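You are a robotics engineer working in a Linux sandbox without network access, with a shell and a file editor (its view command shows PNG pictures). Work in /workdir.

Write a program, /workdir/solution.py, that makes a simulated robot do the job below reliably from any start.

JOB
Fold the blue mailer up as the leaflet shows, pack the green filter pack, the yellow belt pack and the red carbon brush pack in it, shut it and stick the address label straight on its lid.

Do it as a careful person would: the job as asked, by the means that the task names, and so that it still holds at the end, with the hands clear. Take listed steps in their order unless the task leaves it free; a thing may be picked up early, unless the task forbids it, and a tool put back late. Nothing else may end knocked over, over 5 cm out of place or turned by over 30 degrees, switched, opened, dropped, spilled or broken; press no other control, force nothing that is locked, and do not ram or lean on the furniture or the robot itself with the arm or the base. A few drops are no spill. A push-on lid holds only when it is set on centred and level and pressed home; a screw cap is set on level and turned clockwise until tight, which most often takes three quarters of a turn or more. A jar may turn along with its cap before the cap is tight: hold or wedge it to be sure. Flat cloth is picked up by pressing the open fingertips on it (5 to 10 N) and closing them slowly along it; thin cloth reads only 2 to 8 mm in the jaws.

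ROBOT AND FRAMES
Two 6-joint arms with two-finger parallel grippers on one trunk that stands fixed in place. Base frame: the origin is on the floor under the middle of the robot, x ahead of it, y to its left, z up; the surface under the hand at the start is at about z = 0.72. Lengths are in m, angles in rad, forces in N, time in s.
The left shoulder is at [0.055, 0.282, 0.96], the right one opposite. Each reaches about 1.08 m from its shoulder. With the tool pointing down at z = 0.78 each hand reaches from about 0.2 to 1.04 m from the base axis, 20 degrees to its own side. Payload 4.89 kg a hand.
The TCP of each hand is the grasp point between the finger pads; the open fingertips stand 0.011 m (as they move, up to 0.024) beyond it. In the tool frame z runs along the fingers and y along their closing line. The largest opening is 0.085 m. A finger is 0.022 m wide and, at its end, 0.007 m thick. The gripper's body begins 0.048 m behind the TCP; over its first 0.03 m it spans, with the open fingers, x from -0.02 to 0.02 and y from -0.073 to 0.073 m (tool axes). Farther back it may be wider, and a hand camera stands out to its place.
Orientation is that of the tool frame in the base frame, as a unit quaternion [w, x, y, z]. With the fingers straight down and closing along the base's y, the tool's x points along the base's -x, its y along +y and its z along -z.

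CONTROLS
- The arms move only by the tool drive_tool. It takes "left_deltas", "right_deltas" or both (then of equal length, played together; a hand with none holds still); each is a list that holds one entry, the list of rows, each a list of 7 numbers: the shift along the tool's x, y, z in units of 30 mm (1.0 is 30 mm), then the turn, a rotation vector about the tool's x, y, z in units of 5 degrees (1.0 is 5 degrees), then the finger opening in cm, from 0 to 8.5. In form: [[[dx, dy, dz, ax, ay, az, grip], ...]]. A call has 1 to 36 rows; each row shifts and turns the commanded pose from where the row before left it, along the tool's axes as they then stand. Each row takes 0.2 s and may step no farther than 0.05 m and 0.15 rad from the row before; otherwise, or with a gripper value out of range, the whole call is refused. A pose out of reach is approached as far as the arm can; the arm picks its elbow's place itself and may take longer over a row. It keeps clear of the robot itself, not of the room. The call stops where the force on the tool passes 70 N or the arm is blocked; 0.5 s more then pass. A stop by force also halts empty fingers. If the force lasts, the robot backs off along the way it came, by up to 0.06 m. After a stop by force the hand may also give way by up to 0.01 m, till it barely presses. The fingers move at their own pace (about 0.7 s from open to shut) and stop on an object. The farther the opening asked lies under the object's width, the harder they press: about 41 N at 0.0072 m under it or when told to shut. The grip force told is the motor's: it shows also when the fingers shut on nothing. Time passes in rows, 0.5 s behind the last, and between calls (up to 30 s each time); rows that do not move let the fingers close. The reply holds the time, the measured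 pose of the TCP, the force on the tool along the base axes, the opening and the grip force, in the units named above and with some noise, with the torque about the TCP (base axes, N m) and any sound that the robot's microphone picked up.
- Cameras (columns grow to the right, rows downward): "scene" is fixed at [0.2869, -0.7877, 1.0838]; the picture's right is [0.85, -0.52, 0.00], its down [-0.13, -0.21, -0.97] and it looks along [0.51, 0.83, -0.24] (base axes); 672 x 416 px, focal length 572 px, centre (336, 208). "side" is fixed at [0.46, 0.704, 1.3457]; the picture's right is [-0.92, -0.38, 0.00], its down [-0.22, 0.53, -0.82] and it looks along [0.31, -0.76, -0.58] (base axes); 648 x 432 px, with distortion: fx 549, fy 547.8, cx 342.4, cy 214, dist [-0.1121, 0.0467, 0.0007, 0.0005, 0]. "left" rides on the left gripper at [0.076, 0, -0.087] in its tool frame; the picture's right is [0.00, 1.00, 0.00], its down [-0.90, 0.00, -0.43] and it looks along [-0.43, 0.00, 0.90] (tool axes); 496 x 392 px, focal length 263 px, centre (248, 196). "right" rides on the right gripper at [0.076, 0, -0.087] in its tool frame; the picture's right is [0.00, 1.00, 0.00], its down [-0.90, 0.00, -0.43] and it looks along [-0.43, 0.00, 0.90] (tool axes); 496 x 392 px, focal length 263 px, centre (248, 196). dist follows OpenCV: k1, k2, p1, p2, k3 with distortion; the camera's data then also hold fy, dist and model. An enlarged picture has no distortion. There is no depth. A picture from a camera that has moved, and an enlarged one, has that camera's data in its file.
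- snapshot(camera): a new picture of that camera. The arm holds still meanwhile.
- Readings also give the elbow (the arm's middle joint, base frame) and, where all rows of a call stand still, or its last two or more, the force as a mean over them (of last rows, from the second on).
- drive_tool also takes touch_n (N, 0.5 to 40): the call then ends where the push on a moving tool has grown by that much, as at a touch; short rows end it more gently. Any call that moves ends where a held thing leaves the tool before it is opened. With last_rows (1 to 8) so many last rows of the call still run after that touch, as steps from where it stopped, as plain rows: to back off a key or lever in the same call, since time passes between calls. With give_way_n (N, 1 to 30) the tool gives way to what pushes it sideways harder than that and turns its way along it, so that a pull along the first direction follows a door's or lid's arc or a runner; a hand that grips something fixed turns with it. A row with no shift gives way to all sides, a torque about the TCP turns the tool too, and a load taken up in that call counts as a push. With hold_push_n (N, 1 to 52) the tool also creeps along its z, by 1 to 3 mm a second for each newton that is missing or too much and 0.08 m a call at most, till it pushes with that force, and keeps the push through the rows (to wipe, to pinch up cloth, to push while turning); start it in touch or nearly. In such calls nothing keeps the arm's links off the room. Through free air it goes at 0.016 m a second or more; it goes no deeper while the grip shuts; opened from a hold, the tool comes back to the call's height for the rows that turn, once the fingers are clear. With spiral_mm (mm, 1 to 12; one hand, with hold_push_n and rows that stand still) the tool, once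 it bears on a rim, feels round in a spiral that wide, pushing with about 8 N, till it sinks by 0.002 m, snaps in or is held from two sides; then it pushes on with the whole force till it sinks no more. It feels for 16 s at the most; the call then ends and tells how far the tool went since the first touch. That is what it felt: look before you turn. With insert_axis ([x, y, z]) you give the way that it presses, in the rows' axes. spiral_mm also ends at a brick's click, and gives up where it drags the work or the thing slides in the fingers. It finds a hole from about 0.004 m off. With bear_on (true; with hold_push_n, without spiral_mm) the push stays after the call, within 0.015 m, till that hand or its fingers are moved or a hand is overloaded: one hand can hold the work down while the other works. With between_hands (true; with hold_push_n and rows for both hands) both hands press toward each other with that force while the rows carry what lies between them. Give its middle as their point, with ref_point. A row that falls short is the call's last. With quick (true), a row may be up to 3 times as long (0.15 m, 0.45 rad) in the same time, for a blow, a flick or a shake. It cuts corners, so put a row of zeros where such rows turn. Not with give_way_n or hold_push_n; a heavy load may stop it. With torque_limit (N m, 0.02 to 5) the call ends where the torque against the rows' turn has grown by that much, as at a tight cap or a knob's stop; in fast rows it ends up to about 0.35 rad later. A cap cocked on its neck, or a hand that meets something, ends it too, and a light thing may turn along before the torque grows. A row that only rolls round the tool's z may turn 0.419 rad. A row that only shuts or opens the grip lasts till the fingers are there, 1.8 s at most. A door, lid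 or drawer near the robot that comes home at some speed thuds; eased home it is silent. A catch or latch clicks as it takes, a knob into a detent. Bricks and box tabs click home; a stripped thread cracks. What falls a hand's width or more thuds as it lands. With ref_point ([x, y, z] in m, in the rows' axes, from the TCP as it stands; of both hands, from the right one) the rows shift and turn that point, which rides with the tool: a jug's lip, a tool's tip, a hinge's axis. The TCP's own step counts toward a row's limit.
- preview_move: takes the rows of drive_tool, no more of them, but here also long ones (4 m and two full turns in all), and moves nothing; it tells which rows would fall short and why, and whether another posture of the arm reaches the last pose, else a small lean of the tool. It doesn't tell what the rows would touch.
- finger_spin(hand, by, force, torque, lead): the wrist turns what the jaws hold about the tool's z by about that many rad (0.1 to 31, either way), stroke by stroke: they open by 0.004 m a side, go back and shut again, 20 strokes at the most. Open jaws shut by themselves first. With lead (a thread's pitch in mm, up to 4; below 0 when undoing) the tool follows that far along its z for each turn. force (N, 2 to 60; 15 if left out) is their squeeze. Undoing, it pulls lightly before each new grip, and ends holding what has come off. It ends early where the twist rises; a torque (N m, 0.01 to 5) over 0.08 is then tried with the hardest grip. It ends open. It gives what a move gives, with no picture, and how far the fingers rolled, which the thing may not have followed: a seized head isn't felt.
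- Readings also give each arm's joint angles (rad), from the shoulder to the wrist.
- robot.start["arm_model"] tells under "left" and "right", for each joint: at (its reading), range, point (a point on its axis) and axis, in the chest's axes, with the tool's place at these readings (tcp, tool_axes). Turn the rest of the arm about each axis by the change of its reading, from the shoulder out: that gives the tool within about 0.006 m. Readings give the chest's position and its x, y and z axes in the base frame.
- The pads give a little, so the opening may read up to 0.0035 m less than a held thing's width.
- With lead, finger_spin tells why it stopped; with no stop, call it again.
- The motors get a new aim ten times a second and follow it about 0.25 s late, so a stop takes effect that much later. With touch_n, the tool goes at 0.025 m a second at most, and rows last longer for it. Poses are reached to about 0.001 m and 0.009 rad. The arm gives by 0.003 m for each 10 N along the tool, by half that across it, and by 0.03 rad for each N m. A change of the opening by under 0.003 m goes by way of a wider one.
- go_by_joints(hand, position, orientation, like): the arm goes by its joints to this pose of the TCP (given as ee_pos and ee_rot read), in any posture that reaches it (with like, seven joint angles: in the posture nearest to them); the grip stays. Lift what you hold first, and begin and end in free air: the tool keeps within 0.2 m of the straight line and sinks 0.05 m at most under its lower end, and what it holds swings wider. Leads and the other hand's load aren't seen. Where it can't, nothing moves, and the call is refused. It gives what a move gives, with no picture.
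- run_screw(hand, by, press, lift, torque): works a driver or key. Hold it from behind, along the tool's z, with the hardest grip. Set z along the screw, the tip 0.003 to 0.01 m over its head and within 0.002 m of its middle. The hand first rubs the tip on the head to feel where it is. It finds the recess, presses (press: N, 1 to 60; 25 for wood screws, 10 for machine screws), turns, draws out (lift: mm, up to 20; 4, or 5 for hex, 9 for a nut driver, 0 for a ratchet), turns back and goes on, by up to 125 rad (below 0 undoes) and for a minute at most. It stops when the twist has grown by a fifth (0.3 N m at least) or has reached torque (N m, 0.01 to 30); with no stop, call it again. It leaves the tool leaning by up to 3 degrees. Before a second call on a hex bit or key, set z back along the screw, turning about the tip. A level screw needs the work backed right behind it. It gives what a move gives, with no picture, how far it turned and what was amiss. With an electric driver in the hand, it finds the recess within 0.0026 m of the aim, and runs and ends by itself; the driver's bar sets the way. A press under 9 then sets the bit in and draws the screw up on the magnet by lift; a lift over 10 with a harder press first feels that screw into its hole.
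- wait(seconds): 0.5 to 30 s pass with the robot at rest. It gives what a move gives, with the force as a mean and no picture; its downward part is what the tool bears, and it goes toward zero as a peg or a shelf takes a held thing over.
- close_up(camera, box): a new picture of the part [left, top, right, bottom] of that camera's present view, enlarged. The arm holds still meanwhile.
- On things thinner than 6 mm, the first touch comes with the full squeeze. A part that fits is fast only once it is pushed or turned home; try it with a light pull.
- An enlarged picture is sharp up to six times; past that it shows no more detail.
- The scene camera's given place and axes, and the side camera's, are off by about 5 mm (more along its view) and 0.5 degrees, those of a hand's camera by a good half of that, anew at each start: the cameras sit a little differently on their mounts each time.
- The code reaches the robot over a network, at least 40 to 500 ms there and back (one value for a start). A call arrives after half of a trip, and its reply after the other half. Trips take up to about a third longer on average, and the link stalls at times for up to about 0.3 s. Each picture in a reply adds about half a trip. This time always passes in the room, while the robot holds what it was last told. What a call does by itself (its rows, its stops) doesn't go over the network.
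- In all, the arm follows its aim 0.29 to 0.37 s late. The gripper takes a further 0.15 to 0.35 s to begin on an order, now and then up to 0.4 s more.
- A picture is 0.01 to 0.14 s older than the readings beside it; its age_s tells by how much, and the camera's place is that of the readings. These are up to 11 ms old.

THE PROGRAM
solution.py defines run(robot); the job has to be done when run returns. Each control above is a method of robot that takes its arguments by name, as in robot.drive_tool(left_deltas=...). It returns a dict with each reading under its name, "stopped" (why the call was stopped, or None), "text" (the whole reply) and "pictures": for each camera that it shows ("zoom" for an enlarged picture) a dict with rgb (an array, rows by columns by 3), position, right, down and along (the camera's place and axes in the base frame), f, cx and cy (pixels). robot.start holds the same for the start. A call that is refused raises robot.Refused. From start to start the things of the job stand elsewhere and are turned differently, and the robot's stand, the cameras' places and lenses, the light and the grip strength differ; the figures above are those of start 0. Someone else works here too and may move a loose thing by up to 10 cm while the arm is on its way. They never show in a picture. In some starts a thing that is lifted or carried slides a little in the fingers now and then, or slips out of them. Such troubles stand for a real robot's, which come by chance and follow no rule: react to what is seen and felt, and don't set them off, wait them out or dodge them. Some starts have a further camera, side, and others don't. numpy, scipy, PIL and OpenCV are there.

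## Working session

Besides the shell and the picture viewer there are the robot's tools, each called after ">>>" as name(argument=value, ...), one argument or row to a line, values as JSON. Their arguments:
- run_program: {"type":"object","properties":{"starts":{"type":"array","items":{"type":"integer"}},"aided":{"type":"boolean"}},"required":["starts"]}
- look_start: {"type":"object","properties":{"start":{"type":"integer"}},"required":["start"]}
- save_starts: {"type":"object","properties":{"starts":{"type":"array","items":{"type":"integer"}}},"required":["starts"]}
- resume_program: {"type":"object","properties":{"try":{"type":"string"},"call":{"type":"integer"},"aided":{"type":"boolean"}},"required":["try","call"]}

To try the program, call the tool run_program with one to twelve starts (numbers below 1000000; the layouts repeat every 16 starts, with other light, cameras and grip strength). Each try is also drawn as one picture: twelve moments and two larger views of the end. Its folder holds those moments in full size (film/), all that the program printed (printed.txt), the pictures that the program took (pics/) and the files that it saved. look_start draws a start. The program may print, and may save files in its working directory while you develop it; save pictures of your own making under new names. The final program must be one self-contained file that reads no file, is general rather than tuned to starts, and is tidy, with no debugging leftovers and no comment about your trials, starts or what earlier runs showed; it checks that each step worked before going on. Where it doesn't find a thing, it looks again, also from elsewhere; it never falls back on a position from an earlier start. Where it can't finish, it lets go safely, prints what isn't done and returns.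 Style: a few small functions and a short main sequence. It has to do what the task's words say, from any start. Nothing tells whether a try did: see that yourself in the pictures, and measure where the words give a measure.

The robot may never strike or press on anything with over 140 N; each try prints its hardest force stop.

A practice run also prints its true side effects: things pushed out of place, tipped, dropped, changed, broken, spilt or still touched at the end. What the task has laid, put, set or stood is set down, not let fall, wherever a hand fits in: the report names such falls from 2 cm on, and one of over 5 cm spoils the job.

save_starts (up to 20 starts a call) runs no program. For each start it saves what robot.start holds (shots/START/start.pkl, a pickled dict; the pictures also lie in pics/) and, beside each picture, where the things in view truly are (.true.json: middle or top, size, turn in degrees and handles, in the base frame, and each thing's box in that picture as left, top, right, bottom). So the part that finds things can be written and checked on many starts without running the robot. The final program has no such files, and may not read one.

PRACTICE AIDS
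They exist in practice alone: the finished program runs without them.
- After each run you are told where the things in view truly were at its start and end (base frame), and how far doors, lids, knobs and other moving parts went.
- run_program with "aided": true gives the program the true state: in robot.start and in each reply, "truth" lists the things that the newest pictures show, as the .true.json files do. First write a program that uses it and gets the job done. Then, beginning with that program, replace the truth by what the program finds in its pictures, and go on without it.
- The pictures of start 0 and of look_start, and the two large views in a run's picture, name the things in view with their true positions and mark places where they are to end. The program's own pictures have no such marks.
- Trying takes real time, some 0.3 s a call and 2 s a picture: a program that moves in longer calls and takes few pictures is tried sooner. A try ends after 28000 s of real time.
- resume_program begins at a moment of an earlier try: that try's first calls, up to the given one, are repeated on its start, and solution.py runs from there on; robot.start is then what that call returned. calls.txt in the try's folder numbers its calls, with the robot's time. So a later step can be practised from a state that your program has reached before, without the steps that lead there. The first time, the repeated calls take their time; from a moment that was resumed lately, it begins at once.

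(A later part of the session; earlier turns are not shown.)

```bash
cd /workdir && cat src/a_base.py src/c_motion.py src/d_survey.py
```

```text
"""Fold the blue mailer, pack it, shut it and stick the address label on its lid.

Lengths are in mm, angles in degrees. A pose is that of the fingertips. Unless another frame
is given it is in the mailer's frame: origin on the table under the middle of its floor,
u toward the lid, v to the left, z up. A side is +1 for left and -1 for right.
"""
import re
from contextlib import suppress
from functools import partial
from typing import NamedTuple

import cv2
import numpy as np
from scipy.ndimage import map_coordinates
from scipy.spatial.transform import Rotation

LEFT, RIGHT = 1, -1
SIDES = (LEFT, RIGHT)
HAND = {LEFT: "left", RIGHT: "right"}
TABLE_HEIGHT = 720.0
ramp = np.interp


class Trouble(Exception):
    """A step has not worked."""


# ---------------------------------------------------------------- geometry

def vec(*values):
    return np.array(values, float)


def sin(angle):
    return np.sin(np.radians(angle))


def cos(angle):
    return np.cos(np.radians(angle))


def rot_u(a):
    return np.array([[1, 0, 0], [0, cos(a), -sin(a)], [0, sin(a), cos(a)]])


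def rot_v(a):
    return np.array([[cos(a), 0, sin(a)], [0, 1, 0], [-sin(a), 0, cos(a)]])


def rot_z(a):
    return np.array([[cos(a), -sin(a), 0], [sin(a), cos(a), 0], [0, 0, 1]])


def wrap(angle, period=360):
    return (angle + period / 2) % period - period / 2


def span(start, end, step):
    return np.linspace(start, end, int(np.ceil(abs(end - start) / step)) + 1)


def lean(u=0, v=0, roll=0):
    """Tool axes: fingers down, rolled about the vertical, the wrist leaning toward +u and +v."""
    return rot_u(-v) @ rot_v(u) @ rot_z(roll) @ np.diag([-1.0, 1.0, -1.0])


def finger_reach(gap):
    """How far the fingertips stand beyond the TCP."""
    return ramp(gap, [0, 20, 40, 60, 85], [23.8, 23.8, 22.4, 19, 10.7])


class Pose(NamedTuple):
    tip: np.ndarray
    axes: np.ndarray
    gap: float = 0
    step: float = 45  # the longest row on the way here

    def by(self, u, v, z):
        return self._replace(tip=self.tip + (u, v, z))

    def back(self, length):
        return self._replace(tip=self.tip - length * self.axes[:, 2])

    def open(self, gap):
        return self._replace(gap=gap)

    def slow(self, step):
        return self._replace(step=step)

    def turned(self, centre, turn):
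        return self._replace(tip=centre + turn @ (self.tip - centre), axes=turn @ self.axes)

    def tcp(self):
        return self.back(finger_reach(self.gap)).tip


class Frame(NamedTuple):
    """An upright frame, given in the robot's base frame."""
    x: float
    y: float
    z: float
    yaw: float

    def world(self, points):
        return np.asarray(points) @ rot_z(self.yaw).T + self[:3]

    def local(self, points):
        return (np.asarray(points) - self[:3]) @ rot_z(self.yaw)

    def shifted(self, u, v, z=0, yaw=0):
        return Frame(*self.world((u, v, z)), self.yaw + yaw)

    def world_pose(self, pose):
        return pose._replace(tip=self.world(pose.tip), axes=rot_z(self.yaw) @ pose.axes)

    def local_pose(self, pose):
        return pose._replace(tip=self.local(pose.tip), axes=rot_z(-self.yaw) @ pose.axes)


BASE = Frame(0, 0, 0, 0)


# ---------------------------------------------------------------- the things of the job

CARD = 3.0
WALL_U, WALL_V, RIM = 53.7, 98.5, 66.7  # creases round the floor, height of the walls
PACKS = {"green": (82, 50, 18), "red": (58, 36, 18), "yellow": (86, 42, 17)}
LABEL, FEEDER_HEIGHT = (70, 90), 75


def rectangle(u0, u1, v0, v1):
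    return [(u0, v0), (u1, v0), (u1, v1), (u0, v1)]


def anticlockwise(outline):
    points = np.array(outline, np.float32)
    points = points if cv2.contourArea(points, oriented=True) > 0 else points[::-1]
    return np.c_[points, np.zeros(len(points))]


def cut_blank():
    """Each panel of the flat blank: its parent, its crease (0: at u, 1: at v), its outline."""
    ear = np.array([(57.3, 95.7), (57.3, 141), (61, 144.7), (99, 144.7), (113.5, 120), (114.7, 95.7)])
    wing = np.array([(120, 87.5), (126, 105), (137, 120), (163, 142.5), (194.5, 142.5), (214, 87.5)])
    tuck = [(221.5, -83), (261, -83), (274, -78), (279, -65), (279, 65), (274, 78), (261, 83), (221.5, 83)]
    panels = {"floor": (None, 0, 0, rectangle(-WALL_U, WALL_U, -WALL_V, WALL_V)),
              "front": ("floor", 0, -WALL_U, rectangle(-116.7, -WALL_U, -95.7, 95.7)),
              "back": ("floor", 0, WALL_U, rectangle(WALL_U, 117.5, -95.7, 95.7)),
              "lid": ("back", 0, 117.5, rectangle(117.5, 221.5, -87.5, 87.5)),
              "tuck": ("lid", 0, 221.5, tuck)}
    for s, name in HAND.items():
        panels[name + " front ear"] = ("front", 1, s * 95.7, ear * (-1, s))
        panels[name + " back ear"] = ("back", 1, s * 95.7, ear * (1, s))
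        panels[name + " wing"] = ("lid", 1, s * 87.5, wing * (1, s))
        panels[name + " outer"] = ("floor", 1, s * WALL_V, rectangle(-55.3, 55.3, s * WALL_V, s * 162.2))
        panels[name + " top"] = (name + " outer", 1, s * 162.2, rectangle(-51, 51, s * 162.2, s * 168.8))
        panels[name + " inner"] = (name + " top", 1, s * 168.8, rectangle(-48.3, 48.3, s * 168.8, s * 230.5))
    return {name: (*panel[:3], anticlockwise(panel[3])) for name, panel in panels.items()}


PANELS = cut_blank()


def folded(angles):
    """Turn and shift that bring each panel's middle plane from the flat blank to its place."""
    places = {None: (np.eye(3), vec(0, 0, CARD / 2))}
    for name, (parent, axis, at, _) in PANELS.items():
        angle = angles.get(name, 0) * np.sign(at)
        turn, pivot = rot_u(angle) if axis else rot_v(-angle), np.eye(3)[axis] * at
        outer, shift = places[parent]
        places[name] = outer @ turn, outer @ (pivot - turn @ pivot) + shift
    return places


def mailer_faces(angles):
    places, half = folded(angles), vec(0, 0, CARD / 2)
    return [face @ places[name][0].T + places[name][1] for name, (*_, outline) in PANELS.items()
            for face in (outline + half, outline[::-1] - half)]


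def flat_face(length, width):
    return anticlockwise(rectangle(-length / 2, length / 2, -width / 2, width / 2))


def block_faces(length, width, height):
    foot = flat_face(length, width)
    top = foot + (0, 0, height)
    return [top] + [np.array([foot[i - 1], foot[i], top[i], top[i - 1]]) for i in range(4)]


def gripper_parts(gap):
    """Corners of convex pieces that enclose the two fingers and the body, from the fingertips."""
    def piece(sections):
        return np.array([(x, y, -h) for xs, ys, h in sections for x in xs for y in ys])
    inner, pad, link = gap / 2 - 1, (-12, 12), (-21, 21)
    parts = [piece([(pad, (inner, inner + 10), -2), (pad, (inner, inner + 18), 8), (pad, (inner, inner + 20), 42)]),
             piece([(link, (inner - 3, 36 + 0.42 * gap), 36), (link, (0, 66 + 0.13 * gap), 66), (link, (0, 70), 108)])]
    return parts + [part * (1, -1, 1) for part in parts] + [piece([((-56, 101), (-45, 45), h) for h in (88, 320)])]


# ---------------------------------------------------------------- motion

ROW_TURN = 0.14
SHOULDER, ARM_REACH, WRIST = vec(60, 420, 960), 905, 266  # the left arm's; the wrist lies behind the fingertips


def overreach(side, wrist):
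    return np.linalg.norm(wrist - SHOULDER * (1, side, 1)) - ARM_REACH


def stepped(start, path):
    """The path cut into poses that lie one row apart."""
    poses = []
    for end in path:
        turn = Rotation.from_matrix(start.axes.T @ end.axes).as_rotvec()
        shift = end.tcp() - start.tcp()
        count = int(max(1, np.ceil(np.linalg.norm(shift) / end.step), np.ceil(np.linalg.norm(turn) / ROW_TURN)))
        for share in np.arange(1, count + 1) / count:
            axes = start.axes @ Rotation.from_rotvec(turn * share).as_matrix()
            poses.append(end._replace(tip=start.tcp() + shift * share + axes[:, 2] * finger_reach(end.gap), axes=axes))
        start = end
    return poses


def rows_for(start, poses):
    rows = []
    for a, b in zip([start] + poses, poses):
        turn = Rotation.from_matrix(a.axes.T @ b.axes).as_rotvec(degrees=True)
        rows.append([float(x) for x in (*a.axes.T @ (b.tcp() - a.tcp()) / 30, *turn / 5, b.gap / 10)])
    return rows


class Cell:
    """The robot, and what is known about the things before it."""

    def __init__(self, robot):
        self.robot, self.reading, self.laden, self.clicks = robot, robot.start, False, 0
        self.aim = {side: self.hand(side) for side in SIDES}
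        self.mounts = {side: np.zeros(6) for side in SIDES}
        self.box = self.table = self.workplace = self.label = None
        self.angles, self.packs, self.packed = {}, {}, set()

    def gap(self, side):
        return float(np.clip(1000 * self.reading[HAND[side] + "_finger_gap"], 0, 85))

    def hand(self, side, gap=None):
        """The measured pose in the base frame."""
        gap = self.gap(side) if gap is None else gap
        axes = Rotation.from_quat(np.roll(self.reading[HAND[side] + "_ee_rot"], -1)).as_matrix()
        return Pose(1000 * np.array(self.reading[HAND[side] + "_ee_pos"]) + axes[:, 2] * finger_reach(gap), axes, gap)

    def where(self, side, frame=None):
        return (frame or self.box).local_pose(self.aim[side]).slow(45)

    def settle(self, *sides):
        """Take the measured pose as the commanded one: after a stop, or in free air."""
        for side in sides:
            self.aim[side] = self.hand(side, self.aim[side].gap)

    def move(self, side, *path, **options):
        return self.move_both({side: path}, **options)

    def move_both(self, paths, frame=None, rest=0, **options):
        """Follow the paths together and rest for some rows; False if a touch has ended it."""
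        paths = {side: [(frame or self.box).world_pose(pose) for pose in path] for side, path in paths.items()}
        for _ in range(12):
            paths = {side: stepped(self.aim[side], path) for side, path in paths.items()}
            count, rest = max(map(len, paths.values())) + rest, 0
            paths = {side: path + path[-1:] * (count - len(path)) for side, path in paths.items()}
            rows = {HAND[side] + "_deltas": [rows_for(self.aim[side], path[:36])] for side, path in paths.items()}
            self.reading = self.robot.drive_tool(**rows, **options)
            self.clicks += len(re.findall(r"heard:.*click", self.reading["text"]))
            stop = self.reading["stopped"] or "".join(re.findall(r"out of reach.*", self.reading["text"]))
            row = re.search(r"row (\d+)", stop)
            done = int(row[1]) if row else min(count, 36)
            self.aim.update({side: path[done - 1] for side, path in paths.items()})
            if stop:
                self.settle(*paths)
                if "as much as was asked" in stop:
                    return False
                if "left the tool" in stop:
                    done -= 1
                elif "out of reach" not in stop or "would meet" in stop:
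                    self.settle(*SIDES)
                    raise Trouble(stop)
            if done == count:
                return True
            paths = {side: path[done:] for side, path in paths.items()}
        raise Trouble("a move was stopped again and again")

    def views(self, *sides, pictures=None):
        hands = {side: self.hand(side) for side in SIDES}
        return [View((pictures or self.robot.snapshot(camera=HAND[side])["pictures"])[HAND[side]], side, self.mounts[side], hands)
                for side in sides]

    def look_from(self, poses, frame=None):
        self.move_both({side: [pose] for side, pose in poses.items()}, frame, rest=1)
        self.settle(*poses)
        return self.views(*poses)


# ---------------------------------------------------------------- looking round

def lookout(side, which=0):
    """Places over the table from which a hand's camera sees the mailer and its own side."""
    tip, axes = [((-40, 185, 255), (0, 12, 0)), ((20, 170, 250), (0, 8, -90)), ((70, 260, 270), (-25, 0, 0)),
                 ((-70, 330, 300), (-10, -10, 0))][which]
    return Pose(vec(*tip) * (1, side, 1), lean(axes[0], side * axes[1], side * axes[2]), 85)


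def look_round(cell, which, frame):
    return cell.look_from({side: lookout(side, which) for side in SIDES}, frame)


def on_table(cell):
    def allowed(frame):
        u, v, _ = cell.table.local(frame[:3])
        return -10 < u < 520 and abs(v) < 540
    return allowed


def near(place, distance):
    return lambda frame: np.hypot(*place.local(frame[:3])[:2]) < distance


def locate_blank(cell, views):
    ahead = Frame((cell.aim[LEFT].tip[0] + cell.aim[RIGHT].tip[0]) / 2, 0, TABLE_HEIGHT, 0)
    for which in (0, 2, 3, None):
        cell.box = find_blank(views)
        if cell.box:
            return
        if which is not None:
            views = look_round(cell, which, ahead)
    raise Trouble("the mailer was not found")


def calibrate(cell, views, height_spread):
    """Fit the flat blank's place together with the way the hand cameras sit on their mounts."""
    x, match = refine(views, "blue", placed(mailer_faces({})), cell.box, (10, 10, height_spread, 5), calibrate=True)
    if match < 0.7:
        raise Trouble("the mailer does not lie as it was first seen")
    cell.box = Frame(*x)


def survey(cell):
    """Find the blank, the table's edge and the loose things."""
    locate_blank(cell, cell.views(*SIDES, pictures=cell.robot.start["pictures"]))
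    first = look_round(cell, 0, cell.box._replace(yaw=np.clip(cell.box.yaw, -15, 15)))
    square = cell.box._replace(yaw=find_table_edge(first, cell.box).yaw)
    views = first + look_round(cell, 1, square) + look_round(cell, 2, square)
    calibrate(cell, views, 1)
    cell.table = find_table_edge(first, cell.box)
    for _ in range(2):
        cell.label = cell.label or find_label(views, cell.box.z + FEEDER_HEIGHT, on_table(cell))
        cell.packs = {colour: cell.packs.get(colour) or find_pack(views, colour, cell.box.z, on_table(cell)) for colour in PACKS}
        if cell.label and all(cell.packs.values()):
            return
        views = look_round(cell, 3, square)
    raise Trouble("the label or a pack was not found")


def fit_mailer(views, box, angles, changed):
    """The mailer's frame, its creases, and the match. The changed creases are tried at all angles."""
    names = list(angles)

    def shape(x):
        return placed(mailer_faces(dict(zip(names, x[4:]))))(x[:4])

    x = vec(*box, *angles.values())
    for _ in range(2):
        for name in changed:
            k, expected = 4 + names.index(name), angles[name]
            trials = [np.r_[x[:k], angle, x[k + 1:]] for angle in (expected, *range(-20, expected, 10))]
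            x = max(trials, key=lambda trial: cover(views, "blue", shape(trial)) - 0.3 * min(abs(trial[k] - expected), 40))
        _, x = climb(views, "blue", shape, x, (2, 2, 0, 1, *[name == "back" for name in names]))
    x, match = refine(views, "blue", shape, x, (10, 10, 0.1, 5, *[5] * len(names)))
    return Frame(*x[:4]), dict(zip(names, np.minimum(x[4:], 92))), match


def measure(cell, expected=()):
    """Bring the hands up and see how the mailer lies and how far its creases are folded."""
    for _ in range(3):
        before, views = cell.box, look_round(cell, 0, cell.box) + look_round(cell, 1, cell.box)
        cell.move_both({side: [lookout(side)] for side in SIDES})
        fit = partial(fit_mailer, views, angles={**cell.angles, **dict(expected)}, changed=expected)
        box, _, match = first = fit(before)
        box, angles, match = max([first] + [fit(box.shifted(u, 0)) for u in (-8, 8) if match < 0.8], key=lambda found: found[2])
        cell.box = box if match > 0.3 else before
        if match > 0.6 and near(before, 30)(box):
            cell.angles = angles
            return
    raise Trouble("the mailer does not look as it should")
```

```bash
cd /workdir && cat src/f_fold.py
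```

```text
# ---------------------------------------------------------------- folding the tray

FINGER_END = np.array([(x, side * y, -h) for x in (-11, 11) for side in SIDES for y, h in ((6.5, 0), (12, 7))])


def pushing(point, push, along, axes):
    """The shut fingers with their foremost corner behind this point of a panel's middle plane."""
    corners = FINGER_END @ axes.T
    touch = np.average(corners, 0, np.exp(corners @ push))
    return Pose(point - push * ((corners @ push).max() + CARD / 2) - along * (touch @ along), axes)


def hold_down(cell, side, u, v, axes, gap, hover=25):
    """Pin the card to the table with two open fingertips, at about 25 N."""
    touch = Pose(vec(u, v, CARD + 11 * abs(axes[2, 0]) + (gap / 2 + 6) * abs(axes[2, 1])), axes, gap)
    cell.move(side, touch.by(0, 0, hover), touch.by(0, 0, 6), touch.by(0, 0, -12).slow(3), rest=1)


def rise(cell, side, height):
    cell.move(side, cell.where(side).by(0, 0, height))


def overfold(cell, side, pose):
    """Press a wall down until the fingertips are really at the pose, and let the crease set."""
    extra = 4
    for _ in range(4):
        cell.move(side, pose.by(0, 0, -extra).slow(3), rest=2)
        short = cell.box.local(cell.hand(side).tip)[2] - pose.tip[2]
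        if short < 0.8:
            break
        extra += min(1.3 * short, 6)
    cell.move(side, pose.by(0, 0, -extra), rest=7)


def check_pinch(cell, side, panel):
    if not 0.8 < cell.gap(side) < 2 * CARD:
        raise Trouble(f"the {panel} is not in the fingers")


def wall_grip(side):
    return Pose(vec(-WALL_U, side * 50, 33), lean(0, side * 15, -side * 90))


def grip_wall(cell, side):
    """Hold the mailer by its front wall."""
    grip = wall_grip(side)
    cell.move(side, grip.by(0, side * 15, 60).open(45), *map(grip.open, (45, 20, 20, 10, 0, 0)), rest=3)
    check_pinch(cell, side, "front wall")


def release_wall(cell, side):
    grip = wall_grip(side).open(35)
    cell.move(side, *[grip] * 4, grip.by(0, side * 18, 70))


def nearer_hand(cell):
    return LEFT if cell.box.y > 0 else RIGHT


def carry(cell, goal):
    """Slide the mailer over the table by its front wall."""
    side, goal = nearer_hand(cell), goal._replace(z=cell.box.z)
    grip_wall(cell, side)
    cell.move(side, *[frame.world_pose(wall_grip(side)) for frame in glide(cell.box, goal, 10)], frame=BASE, rest=1)
    cell.box = goal
    release_wall(cell, side)
    measure(cell)


def tilt(cell, side, about_v, start, end, step):
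    """Roll the mailer, held by its front wall, about a line on the table."""
    poses = [wall_grip(side).turned(vec(0, about_v, 0), rot_u(-side * angle)) for angle in span(start, end, step)]
    cell.move(side, *poses, rest=2 * (end > 0))


def under_front(side, angle):
    axes = lean(ramp(angle, [45, 100], [-45, 0]), side * 8)
    push, along = vec(sin(angle), 0, cos(angle)), vec(-cos(angle), 0, sin(angle))
    hinge = vec(-WALL_U, side * 50, CARD / 2) - push * CARD / 2 + 11 * axes[:, 0]
    if angle < 45:
        return Pose(hinge + 63 * along + 18 * axes[:, 2], axes)
    return Pose(hinge + 45 / sin(max(angle, 90)) * along, axes)


def fold_front(cell):
    """Lift the overhanging front wall from below and fold it far over, so that it springs back upright."""
    side = nearer_hand(cell)
    under = partial(under_front, side)
    before, above = Pose(under(-5).tip - (35, 0, 0), lean(-25, side * 8)), Pose(vec(-9, side * 50, 47), lean(0, side * 8), 0, 6)
    hold_down(cell, -side, 64, -side * 25, lean(0, -side * 35, side * 90), 65)
    cell.move(side, before.by(0, 0, 120), before, *map(under, span(-5, 130, 7)), above, rest=1)
    overfold(cell, side, above.by(3, 0, -11.5))
    cell.move(side, above, *map(under, span(130, 95, 10)), under(95).by(-25, 0, 0).slow(8), under(95).by(-25, 0, 50))
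    rise(cell, -side, 130)


def under_lid(angle, radius=181, v=60):
    axes = lean(ramp(angle, [16, 35, 70], [-13, -8, 10]), ramp(angle, [25, 55, 100, 130], [60, 50, 50, 45]))
    push, along = vec(-sin(angle), 0, cos(angle)), vec(cos(angle), 0, sin(angle))
    pose = pushing(vec(WALL_U, v, CARD / 2) + radius * along, push, along, axes)
    return pose.by(*-push * ramp(angle, [0, 90], [16, 0]))


def raise_lid(cell):
    """Tilt the blank to get a finger under the tuck, and swing the lid up on the back wall."""
    under, out = under_lid(19, v=55), under_lid(35, v=150)
    cell.move(LEFT, Pose(vec(100, 150, 130), under.axes), under.by(0, 80, 80))
    grip_wall(cell, RIGHT)
    tilt(cell, RIGHT, -165, 0, 19.5, 3)
    cell.move(LEFT, under.by(0, 55, 0), under.slow(12), rest=1)
    tilt(cell, RIGHT, -165, 19.5, 0, 3)
    release_wall(cell, RIGHT)
    hold_down(cell, RIGHT, -8, -20, lean(-13), 80, hover=85)
    cell.move(LEFT, *[under_lid(angle, v=55) for angle in span(19, 94, 6)], rest=4)
    cell.move(LEFT, *[under_lid(angle, v=55) for angle in span(94, 35, 12)], out, out.by(-80, 50, 80))
    rise(cell, RIGHT, 100)


def fold_back(cell):
    """Fold the back wall far over; the finger moves down from the tuck onto the wall itself."""
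    hold_down(cell, RIGHT, 0, -215, lean(0, 0, 90), 65)
    behind = [under_lid(angle) for angle in span(cell.angles["back"] - 11, 70, 8)]
    over = [*map(under_lid, span(70, 132, 6)), *[under_lid(133, r, ramp(r, [76, 165], [30, 60])) for r in span(181, 76, 18)]]
    cell.move(LEFT, behind[0].by(-50, 130, 70), behind[0].by(0, 80, 0), *behind, *over, rest=1)
    overfold(cell, LEFT, under_lid(152, 60, 30))
    cell.move(LEFT, *over[::-1], over[0].by(0, 70, 20), over[0].by(-100, 140, 20))
    rise(cell, RIGHT, 110)


def behind_ear(wall, side, angle, sag=0):
    """The wall is +1 for the back and -1 for the front; it may sag outward by some degrees."""
    along, push = vec(-wall * sin(angle), side * cos(angle), 0), vec(-wall * cos(angle), -side * sin(angle), 0)
    if wall > 0:
        stages = [-15, 5, 25, 45, 105, 125, 145, 162]
        axes = lean(ramp(angle, stages, [1, -5, -13, -20, -20, -25, -30, -33]),
                    side * ramp(angle, stages, [56, 51, 50, 45, 45, 35, 26, 24]))
        radius, height = ramp(angle, [-35, -15, 25], [43, 38, 39]), 19
    else:
        axes, radius, height = lean(ramp(angle, [0, 90], [-10, 0]), side * 8), 32, 36
    pose = pushing(vec(wall * WALL_U, side * 95.7, 0) + radius * along, push, along, axes)
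    return pose.by(wall * sag * ramp(angle, [-20, 30], [0.9, 0]), 0, height - pose.tip[2])


def fold_ears(cell, side):
    def sweep(wall, start, end, step):
        sag = max(88 - cell.angles["back" if wall > 0 else "front"], 0)
        return [behind_ear(wall, side, angle, sag) for angle in span(start, end, step)]

    grip_wall(cell, -side)
    if cell.angles[HAND[side] + " back ear"] < 75:
        inward, outward = sweep(1, -38, 170, 9), sweep(1, 170, 70, 14)
        cell.move(side, inward[0].by(-20, side * 48, 45), inward[0].by(0, side * 34, 3), *inward, rest=8)
        cell.move(side, *outward, outward[-1].by(-25, side * 40, 60))
    inward, outward = sweep(-1, -48, 170, 10), sweep(-1, 170, 75, 14)
    cell.move(side, inward[0].by(0, 0, 50), *inward, rest=8)
    cell.move(side, *outward, outward[-1].by(0, 0, 60))
    release_wall(cell, -side)


def push_lid(cell, side):
    """Push the lid forward from behind, so that the back wall stands upright."""
    def at(u, v=60, z=208, step=45):
        return Pose(vec(u, side * v, z), lean(-10, side * 10), 0, step)

    cell.move(side, at(0, 190, 245), at(140, 170, 245), at(140, z=245), at(140, z=200), at(51, step=12), rest=1)
    cell.move(side, at(88, step=12), at(88, z=250), at(0, 190, 250))


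FROM_OUTSIDE = {"u": [-3, -3, -4, -5, -6, -8], "radius": [120, 118, 115, 112, 110, 110], "behind": [10, 10, 10, 10, 9, 8],
                "forward": [-8] * 6, "outward": [47, 49, 48, 37, 24, 5], "roll": [0] * 6}
FROM_FRONT = {"u": [-39, -39, -37, -27, -17, -8], "radius": [110, 102, 96, 103, 110, 110], "behind": [10, 11, 12, 11, 10, 8],
              "forward": [-45, -45, -45, -36, -21, -8], "outward": [0, 18, 44, 40, 25, 5], "roll": [0, -12, -20, -20, -14, 0]}


def under_side(side, angle, way):
    """The ways keep the fingers off the flap's corner, which would catch on them."""
    u, radius, behind, forward, outward, roll = (ramp(angle, [12, 30, 50, 65, 80, 100], values) for values in way.values())
    return Pose(vec(u, side * (WALL_V + radius * cos(angle) + behind * sin(angle)),
                    CARD / 2 + radius * sin(angle) - behind * cos(angle)), lean(forward, side * outward, side * roll))


def over_side(side, angle):
    """The inner finger turns the inner wall down while the outer finger comes to lie outside."""
    axes, gap = lean(-8, side * ramp(angle, [110, 150], [5, 0])), ramp(angle, [110, 165], [0, 50])
    touch = vec(-6, side * (93 + 47 * cos(angle) + 2 * sin(angle)), 65.2 + 47 * sin(angle) - 2 * cos(angle))
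    return Pose(touch + side * axes[:, 1] * (gap / 2 + 6.5), axes, gap)


def beside_wall(side, angle, outward=45, gap=85):
    """The outer fingertip behind the outer wall, which stands at this angle."""
    axes = lean(-8, side * outward)
    touch = vec(-6, side * (WALL_V + 45 * cos(angle) + 3 * sin(angle)), CARD / 2 + 45 * sin(angle) - 3 * cos(angle))
    return Pose(touch - side * axes[:, 1] * gap / 2, axes, gap, 10)


def astride(side, gap, height=35):
    return Pose(vec(-6, side * (101.5 - gap / 2), height), lean(-8), gap)


def roll_side(cell, side):
    """Tilt the mailer to get a finger under the side flap, raise it and roll it over the ears."""
    by_feeder = side * cell.box.local(cell.label[:3])[1] > 0
    raising = [under_side(side, angle, FROM_FRONT if by_feeder else FROM_OUTSIDE) for angle in span(12, 100, 5)]
    under = raising[0]
    cell.move(side, under.by(-55, 0, 80) if by_feeder else under.back(90))
    tilt(cell, -side, -side * WALL_V, 0, 9.5, 2)
    cell.move(side, under.by(-45, 0, 0) if by_feeder else under.back(45), under.slow(10), rest=1)
    tilt(cell, -side, -side * WALL_V, 9.5, 0, 2)
    cell.move(side, *raising)
    check_pinch(cell, -side, "front wall")
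    cell.move(side, *[over_side(side, angle) for angle in span(110, 180, 5)], rest=2)


def regain_side(cell, side, outer, bend):
    """Bring a side flap upright that was partly or wholly rolled and has sprung open."""
    if bend < 80:
        rolling = [over_side(side, angle) for angle in span(90 + bend, 180, 5)]
        raising = [rolling[0].turned(vec(0, side * WALL_V, 0), rot_u(side * (angle - 90))).slow(10)
                   for angle in span(outer - 12, 90, 5)]
    else:
        rolling = [beside_wall(side, 90, 45 * share, 50 + 35 * share) for share in span(1, 0, 0.1)]
        raising = [beside_wall(side, angle) for angle in span(np.clip(outer - 15, 22, 32), 90, 6)]
    cell.move(side, raising[0].back(70).slow(45), *raising, *rolling, rest=1)


def pinch_side(cell, side):
    """Pinch the double wall flat. Rocking the hand outward lifts the tabs over the floor."""
    shut = astride(side, 11).open(0)
    for most in (6, 10, 10, 12, 12, 12):
        rocking = [shut.turned(shut.tip, rot_u(-side * most * share)) for share in (0.3, 0.6, 1, 1, 1, 0.6, 0.3, 0)]
        cell.move(side, *[shut] * 3, *rocking, rest=2)
        if cell.gap(side) < 11:
            break
    if not 2 * CARD < cell.gap(side) < 11:
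        raise Trouble("the side wall does not fold flat")


def stroke_side(cell, side, gap):
    """Press down until the fingers slide on the double wall and drag its inner half along."""
    grip = astride(side, 11).open(gap)
    cell.move(side, *[grip] * 5)
    for depth in (11, 15, 19):
        cell.move(side, grip.by(0, 0, -depth).slow(2), rest=1)
        if cell.clicks or cell.box.local(cell.hand(side).tip)[2] < grip.tip[2] - 5:
            break
    cell.move(side, *[astride(side, 13, 24)] * 4, astride(side, 13).slow(5))


def latch_side(cell, side):
    """Stroke the inner wall down, with one grip after another, until its tabs click into the floor."""
    closing = [astride(side, gap) for gap in (45, 40, 35, 30, 25, 21, 18, 15, 12) for _ in range(2)]
    cell.move(side, astride(side, 50).slow(7), *closing)
    for gap in (6, 4.5, 7, 3.5, 5.5, 3):
        pinch_side(cell, side)
        stroke_side(cell, side, gap)
        if cell.clicks:
            break
    cell.move(side, *[astride(side, gap) for gap in (20, 25, 25)], astride(side, 25, 80))


def seat_side(cell, side):
    above = Pose(vec(-6, side * 94.5, 80), lean(-8))
    cell.move(side, above, rest=3)
    cell.settle(side)
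    cell.move(side, above.by(0, 0, -6), above.by(0, 0, -25).slow(3), rest=2)
    cell.move(side, above, above.by(-10, side * 40, 55))


def lock_side(cell, side):
    """Fold a side wall over the ears and press its tabs home."""
    outer, top, inner = (cell.angles.get(HAND[side] + part, 0) for part in (" outer", " top", " inner"))
    if outer < 75:
        cell.clicks = 0
    grip_wall(cell, -side)
    if cell.angles["back"] < 87:
        push_lid(cell, side)
    if outer > 25 and top + inner > 20:
        regain_side(cell, side, outer, top + inner)
    else:
        roll_side(cell, side)
    latch_side(cell, side)
    seat_side(cell, side)
    release_wall(cell, -side)
    if not cell.clicks:
        raise Trouble("the side wall's tabs have not clicked home")
    if cell.angles.get(HAND[-side] + " outer", 0) > 75:  # with the back wall upright that side sinks in farther
        seat_side(cell, -side)
```

```bash
cd /workdir && cat src/g_pack.py src/h_shut.py src/i_label.py
```

```text
# ---------------------------------------------------------------- packing

GRIP_HEIGHT = 9
BESIDE_LID = (120, 330, 0)  # packs that are hard to reach are drawn toward here
PACK_U, PACK_EDGE = 3, 77  # the packs keep away from the front and the sides, leaving room for the tuck and the wings


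def in_box(cell, frame):
    return (abs(cell.box.local(frame[:3])[:2]) < (WALL_U, WALL_V)).all()


def outside_box(cell):
    return lambda frame: on_table(cell)(frame) and not in_box(cell, frame)


def facing(point, origin=SHOULDER):
    """A frame at the point with u pointing away from the origin."""
    return Frame(*point[:3], np.degrees(np.arctan2(*(point[:2] - origin[:2])[::-1])))


def behind_lid(cell, pack):
    """Whether the left wrist would come down on the upright lid when reaching for the pack."""
    u, v, _ = facing(pack).local(cell.box.world((WALL_U, 142, 0)))
    return u < 0 and v > -35


def travel(cell, frame, pose):
    """Take the left hand to a pose, round the upright lid."""
    start, end = cell.where(LEFT), cell.box.local_pose(frame.world_pose(pose))
    (u0, v0, z0), (u1, v1, z1) = start.tip, end.tip
    round_lid = max(u0, u1) > 0 and min(u0, u1) < 200 and min(v0, v1) < 260
    way = [spot.by(0, max(260 - spot.tip[1], 0), max(z0, z1) - spot.tip[2]) for spot in (start, end)] if round_lid else []
    cell.move(LEFT, *way, end, rest=1)
    cell.settle(LEFT)


def locate_pack(cell, colour):
    """Look for a pack from above its last known place, and then from all round."""
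    for which in (None, 2, 0, 3, 1):
        if which is None and cell.packs[colour]:
            travel(cell, facing(cell.packs[colour]), Pose(vec(-50, 0, 150), lean(-25), 85))
            views = cell.views(LEFT)
        else:
            travel(cell, cell.box, lookout(LEFT))
            views = look_round(cell, which or 0, cell.box)
        cell.packs[colour] = find_pack(views, colour, cell.box.z, outside_box(cell))
        if cell.packs[colour]:
            return cell.packs[colour]
    raise Trouble(f"the {colour} pack was not found")


def rake(cell, frame, above, shift):
    """Set a fingertip on the pack below and draw it along."""
    travel(cell, frame, above.by(0, 0, 70))
    cell.move(LEFT, above, frame=frame, rest=1)
    cell.move(LEFT, above.by(0, 0, -16).slow(3), frame=frame, touch_n=3)
    top = cell.where(LEFT, frame).by(0, 0, -1.5)
    cell.move(LEFT, top, *[top.by(*shift, 0).slow(8)] * 2, top.by(*shift, 75), frame=frame)


def holds(cell, colour):
    cell.laden = abs(cell.gap(LEFT) - PACKS[colour][1]) < 5
    return cell.laden


def pick_pack(cell, colour):
    width = PACKS[colour][1]
    grip = Pose(vec(0, 0, GRIP_HEIGHT), lean(-10), width + 20)
    for _ in range(6):
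        pack = locate_pack(cell, colour)
        pack = pack._replace(yaw=facing(pack).yaw + wrap(pack.yaw - facing(pack).yaw, 180))
        if overreach(LEFT, pack.world(grip.back(WRIST).tip)) > 0 or behind_lid(cell, pack):
            way = facing(pack, cell.box.world(BESIDE_LID))
            rake(cell, way, Pose(vec(0, 0, 33), lean(-35)), (-110, 0))
            cell.packs[colour] = way.shifted(-110, 0)
            continue
        travel(cell, pack, grip.by(0, 0, 90))
        cell.move(LEFT, grip.by(0, 0, 35), frame=pack, rest=2)
        seen = find_pack(cell.views(LEFT), colour, cell.box.z, outside_box(cell))
        if seen and near(pack, 8)(seen):
            pack = seen._replace(yaw=pack.yaw + wrap(seen.yaw - pack.yaw, 180))
            if cell.move(LEFT, grip.by(0, 0, 18), grip.slow(6), frame=pack, touch_n=6):
                cell.move(LEFT, grip.open(width - 9), frame=pack, rest=4)
                if holds(cell, colour):
                    cell.move(LEFT, grip.by(0, 0, 88).open(width - 9), frame=pack)
                    return
                cell.move(LEFT, grip, frame=pack, rest=3)
        rise(cell, LEFT, 70)
    raise Trouble(f"the {colour} pack could not be picked up")


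def place_pack(cell, colour, v, lowest):
    """Set the pack down in the mailer, unless it has slipped out on the way."""
    width = PACKS[colour][1]
    down = Pose(vec(PACK_U, v, CARD + GRIP_HEIGHT), lean(-10), width - 9)
    travel(cell, cell.box, down.by(-7, 0, 86))
    if holds(cell, colour):
        cell.move(LEFT, down.by(0, 0, 16), rest=1)
        cell.move(LEFT, down.by(0, 0, lowest - down.tip[2]).slow(3), touch_n=4)
        free = cell.where(LEFT).open(width + 5)
        cell.laden = False
        cell.move(LEFT, *[free] * 4, free.by(0, 0, 30), free.by(-10, 0, 90))


def packs_inside(cell):
    """Where the packs lie that are on the mailer's floor, in its frame."""
    travel(cell, cell.box, Pose(vec(3, 0, 168), lean(), 85))
    views = cell.views(LEFT)
    found = {colour: find_pack(views, colour, cell.box.z + CARD, partial(in_box, cell)) for colour in PACKS}
    return {colour: Frame(*cell.box.local(pack[:3]), wrap(pack.yaw - cell.box.yaw, 180)) for colour, pack in found.items() if pack}


def draw_pack(cell, pack, shift):
    spot = np.clip(pack.y, -58, 58)
    rake(cell, cell.box, Pose(vec(pack.x, spot, 35), lean(-10, -0.35 * spot)), shift * (1 + 2 / np.hypot(*shift)))


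def shove(cell, colour, pack, side):
    """Push a pack toward a side wall; draw it there if no finger fits behind it."""
    width = PACKS[colour][1]
    start, end = (Pose(vec(PACK_U, v, 8), lean(-10)) for v in (pack.y - side * (width / 2 + 17), side * (PACK_EDGE - width - 13)))
    if abs(start.tip[1]) < 32:
        cell.move(LEFT, start.by(-14, 0, 100), start.by(0, 0, 28), rest=1)
        if cell.move(LEFT, start.slow(6), touch_n=5):
            cell.move(LEFT, end.slow(8), end, end.by(0, -side * 8, 0), start.by(0, 0, 30), start.by(-14, 0, 100))
            return
        cell.move(LEFT, start.by(0, 0, 30), start.by(-14, 0, 100))
    draw_pack(cell, pack, vec(0, side * (PACK_EDGE - width / 2) - pack.y))


def turn_tray(cell):
    """Turn the tray toward the left arm if its wrist would come down on the lid."""
    excess = cell.box.yaw - facing(cell.box).yaw - 45
    if excess > 8:
        carry(cell, cell.box.shifted(0.7 * excess, 0, 0, -excess))


def fill_tray(cell):
    """The first two packs go to the sides, the third between them, where only the fingers' thin ends fit."""
    for _ in range(14):
        inside = packs_inside(cell)
        cell.packed |= set(inside)
        missing = sorted(set(PACKS) - cell.packed, key=lambda colour: cell.packs[colour].x if cell.packs[colour] else np.inf)
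        if not missing:
            return inside
        sides = list(zip(sorted(inside, key=lambda colour: inside[colour].y), (RIGHT, LEFT)))
        short = [(colour, inside[colour], side) for colour, side in sides
                 if side * inside[colour].y + PACKS[colour][1] / 2 < PACK_EDGE - 6]
        if short:
            shove(cell, *short[-1])
            measure(cell)
            continue
        pick_pack(cell, missing[0])
        if len(inside) < 2:
            place_pack(cell, missing[0], (-20, 24)[len(inside)], 8)
        else:
            place_pack(cell, missing[0], np.mean([inside[colour].y - side * PACKS[colour][1] / 2 for colour, side in sides]), 16.5)
    raise Trouble("the packs are not all in the mailer")


def way_out_of_lid(colour, pack):
    """The shift that takes a pack from where a wing or the tuck will come down."""
    length, width, _ = PACKS[colour]
    farthest = PACK_EDGE - width / 2 - 25 * abs(sin(pack.yaw))
    return vec(max(length / 2 - 42 - pack.x, 0), np.clip(pack.y, -farthest, farthest) - pack.y)


def pack_mailer(cell):
    """Put the packs in and draw them clear of the lid's way."""
    turn_tray(cell)
    for _ in range(6):
        inside = fill_tray(cell)
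        shifts = [(pack, way_out_of_lid(colour, pack)) for colour, pack in inside.items()]
        astray = [(pack, shift) for pack, shift in shifts if abs(shift).max() >= 3]
        if not astray:
            return
        draw_pack(cell, *astray[0])
        measure(cell)
    raise Trouble("a pack lies in the lid's way")


# ---------------------------------------------------------------- shutting the lid

def brace(cell, side):
    """Hold the mailer down by the top of a side wall, clear of the lid and of the other hand."""
    top = Pose(vec(-4, side * 104, 64), lean(0, side * 26, -side * 90), 62)
    cell.move(side, top.by(0, side * 70, 60), top.by(0, side * 8, 15), *[top.by(0, 0, 6)] * 2, top.by(0, 0, -12).slow(3), rest=1)


def release_brace(cell, side):
    cell.move(side, cell.where(side).by(0, side * 30, 80), lookout(side))


def behind_wing(side, angle, sag):
    along, push = vec(-sin(angle), side * cos(angle), 0), vec(-cos(angle), -side * sin(angle), 0)
    axes = lean(ramp(angle, [-15, 30, 150], [10, -10, -28]), side * ramp(angle, [90, 150], [50, 30]))
    hinge = vec(ramp(angle, [-20, 0, 30, 70, 130], [66, 58, 48, 55, 69]) + sag, side * 87.5, 0)
    pose = pushing(hinge + 42 * along, push, along, axes)
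    return pose.by(0, 0, 117 - pose.tip[2])


def fold_wing(cell, side):
    other_folded = cell.angles.get(HAND[-side] + " wing", 0) > 45
    (brace if other_folded else grip_wall)(cell, -side)
    sag = 2 * max(89 - cell.angles["back"], 0)
    inward, outward = ([behind_wing(side, angle, sag) for angle in sweep] for sweep in (span(-22, 150, 9), span(150, 65, 14)))
    cell.move(side, inward[0].by(-60, side * 90, 30), inward[0].by(0, side * 50, 15), *inward, rest=8)
    cell.move(side, *outward, outward[-1].by(-40, side * 50, 40))
    (release_brace if other_folded else release_wall)(cell, -side)


def lid_edge(rise):
    """The middle of the crease between lid and tuck when the lid stands this far above level."""
    return vec(WALL_U - 104 * cos(rise), 0, 65.3 + 104 * sin(rise))


def lid_rise(cell):
    return 180 - cell.angles["back"] - cell.angles.get("lid", 0)


def on_tuck(rise, slant=76):
    """Pinching the tuck, which slants forward from the vertical, with the lid at this rise."""
    return Pose(lid_edge(rise) + (3, -50, 0) + 28 * vec(-sin(slant), 0, cos(slant)), lean(-slant, 0, 90))


def fold_tuck(cell):
    """Turn the tuck forward, and tip the lid back to fold it far over."""
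    rise = lid_rise(cell)
    slant = np.clip(cell.angles.get("tuck", 0) + 90 - rise, -10, 76)
    grip, free = on_tuck(rise, slant), on_tuck(90).open(30)
    turning = [on_tuck(ramp(t, [0, 0.5, 1], [rise, 112, 150]), ramp(t, [0, 0.7], [slant, 76])) for t in span(0, 1, 0.035)]
    brace(cell, LEFT)
    cell.move(RIGHT, grip.back(60).by(-70, -140, 0).open(60), grip.back(60).open(60),
              *map(grip.open, (60, 40, 25, 15, 8, 0, 0)), rest=2)
    check_pinch(cell, RIGHT, "tuck")
    cell.move(RIGHT, *turning, rest=7)
    check_pinch(cell, RIGHT, "tuck")
    cell.move(RIGHT, *map(on_tuck, span(150, 85, 5)), *map(free.open, (0, 10, 20, 30, 30)),
              free.back(50).slow(15), free.back(50).by(-10, -60, 60))
    release_brace(cell, LEFT)


def on_lid(rise):
    return lid_edge(rise) + 33 * vec(cos(rise), 0, -sin(rise)) + CARD / 2 * vec(sin(rise), 0, cos(rise)) + (0, 15, 0)


def astride_lid(rise, tuck):
    """One fingertip on the lid and one on the tuck."""
    droop = tuck - rise
    low = lid_edge(rise) - 36 * vec(cos(droop), 0, sin(droop)) + CARD / 2 * vec(-sin(droop), 0, cos(droop)) + (0, 15, 0)
    line = on_lid(rise) - low
    return Pose(low + line / 2, lean(-np.degrees(np.arctan2(line[2], line[0])), 0, 90), np.linalg.norm(line))


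def lowering_lid(rise):
    turn, gap = ramp(rise, [17, 26], [10, 34]), ramp(rise, [17, 26], [48, 40])
    return Pose(on_lid(rise) - gap / 2 * vec(cos(turn), 0, sin(turn)), lean(-turn, 0, 90), gap)


def tuck_lid_in(cell):
    """Bring the lid down with the tuck curled in behind the front wall."""
    draw = [Pose(lid_edge(rise) + (-30, 15, -12), lean(ramp(rise, [58, 75, 98], [15, 10, 0]), 0, 90), 85)
            for rise in span(max(lid_rise(cell), 55) + 6, 58, 5)]
    curl = [astride_lid(ramp(t, [0, 0.4, 0.8, 1], [60, 45, 35, 26]), ramp(t, [0, 0.8, 1], [50, 118, 116]))
            for t in span(0.2, 1, 0.045)]
    brace(cell, LEFT)
    cell.move(RIGHT, draw[0].by(0, -150, 70), draw[0].by(0, 0, 65), *draw, curl[0], rest=1)
    cell.move(RIGHT, *curl, rest=1)
    cell.move(RIGHT, *map(lowering_lid, span(26, 8, 1.5)), rest=2)
    cell.move(RIGHT, lowering_lid(8).by(0, 0, 25).slow(5), lowering_lid(8).by(0, -80, 100))
    release_brace(cell, LEFT)


def press_lid(cell):
    """Press the lid home, lift the finger and feel whether it has stayed down."""
    top = Pose(vec(-32, 0, RIM), lean(0, 0, 90))
    cell.move(RIGHT, top.by(0, -30, 80), top.by(0, 0, 45), top.by(0, 0, 28).slow(10), rest=1)
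    cell.move(RIGHT, top.by(0, 0, -7).slow(3), rest=6, touch_n=22)
    cell.move(RIGHT, top.by(0, 0, 25).slow(5), rest=3)
    cell.move(RIGHT, top.by(0, 0, -1).slow(3), touch_n=1.5)
    height = cell.box.local(cell.hand(RIGHT).tip)[2]
    cell.move(RIGHT, top.by(0, 0, 30).slow(8), top.by(0, -60, 100))
    if height > RIM + 3:
        raise Trouble("the lid does not stay shut")


# ---------------------------------------------------------------- the label

LABEL_V = -18  # the leaflet shows it this far from the middle of the lid


def on_corner(depth=10, gap=0):
    """In the label's frame: the fingers on its free right corner, which they bend up by 40 degrees."""
    return Pose(vec(-11.7 - depth * cos(40), -36, 0.5 + depth * sin(40)), lean(-50, 0, 90), gap)


def locate_label(cell):
    """Look for the label from above its last known place, and then from all round."""
    for which in (None, 2, 0, 3):
        if which is None:
            views = cell.look_from({RIGHT: Pose(vec(-60, 0, 110), lean(-30), 85)}, cell.label._replace(yaw=0))
        else:
            views = look_round(cell, which, cell.box)
        seen = find_label(views, cell.box.z + FEEDER_HEIGHT, near(cell.label, 150))
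        if seen:
            cell.label = seen
            return seen
    raise Trouble("the label was not found")


def peel_label(cell):
    """Pinch the label's corner and roll it off its backing."""
    for _ in range(4):
        label = locate_label(cell)
        cell.move(RIGHT, on_corner(60, 36).by(0, 0, 40), on_corner(45, 36), frame=label, rest=2)
        cell.settle(RIGHT)
        if find_label(cell.views(RIGHT), label.z, near(label, 8)):
            break
        cell.move(RIGHT, on_corner(60, 36).by(0, 0, 60), frame=label)
    rolled = [on_corner().turned(vec(0, -22.5, 0), rot_u(-angle)) for angle in span(0, 30, 5)]
    cell.move(RIGHT, on_corner(10, 36).slow(10), *[on_corner(10, gap) for gap in (36, 30, 24, 18, 12, 6, 0)], frame=label, rest=3)
    cell.move(RIGHT, *rolled, *[rolled[-1].by(0, 0, z) for z in (3, 6, 10, 16, 25, 45, 70)], on_corner().by(0, 0, 100),
              frame=label, rest=2)
    if find_label(cell.views(RIGHT), label.z, near(label, 20)):
        raise Trouble("the label is still on its feeder")


def lay_label(cell):
    """Lower the label onto the lid; the left hand pins it there while the right one lets go."""
    place = cell.box.shifted(0, LABEL_V, RIM - 0.5)
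    corner, middle = on_corner(), Pose(vec(5, 5, 0), lean(0, 25, -90))
    cell.move(RIGHT, corner.by(0, 0, 100), corner.by(0, 0, 60), frame=place, rest=2)
    cell.settle(RIGHT)
    view, = cell.look_from({LEFT: Pose(vec(25, 60, 130), lean(0, 10, -90), 85)}, place)
    hanging = place.world([(along - 12, v, 60 - along) for along in (4, 11, 18) for v in (-10, 10, 30)])
    if sample(view.mask("dull white")[0], view.project(hanging)).mean() < 0.5:
        raise Trouble("the label is not in the fingers")
    cell.move(LEFT, middle.by(0, 90, 100), frame=place)
    cell.move(RIGHT, corner.by(0, 0, 50), corner.by(0, 0, 1).slow(4), frame=place, rest=2)
    cell.move(LEFT, middle.by(0, 60, 80), middle.by(0, 0, 15), middle.by(0, 0, 6), middle.by(0, 0, -2).slow(3), frame=place, rest=3)
    free = corner.by(0, 0, 1).open(12)
    cell.move(RIGHT, *map(free.open, (3, 6, 9, 12, 12, 12, 12, 12)), free.back(25).slow(3), free.by(-40, -40, 120), frame=place)
    cell.move(LEFT, middle.by(0, 0, 15), middle.by(0, 60, 80), frame=place)


def label_on_lid(cell):
    for which in (0, 1):
        for label in white_sheets(look_round(cell, which, cell.box), cell.box.z + RIM - 1, partial(in_box, cell)):
            return label._replace(yaw=cell.box.yaw + wrap(label.yaw - cell.box.yaw, 180))
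    raise Trouble("the label is not on the lid")


def press_label(cell):
    """Press the label down all over, and see that it lies straight."""
    label = label_on_lid(cell)
    for v in (33.7, 11.2, -11.2, -33.7):
        spots = [Pose(vec(u, v, 0), lean()) for u in (23.3, 0, -23.3)]
        cell.move(LEFT, *[spot.by(0, 0, z).slow(step) for spot in spots for z, step in ((9, 45), (-5, 4), (-5, 4), (9, 45))],
                  frame=label)
    rise(cell, LEFT, 60)
    if abs(label_on_lid(cell).yaw - cell.box.yaw) > 4:
        raise Trouble("the label is not straight")
```

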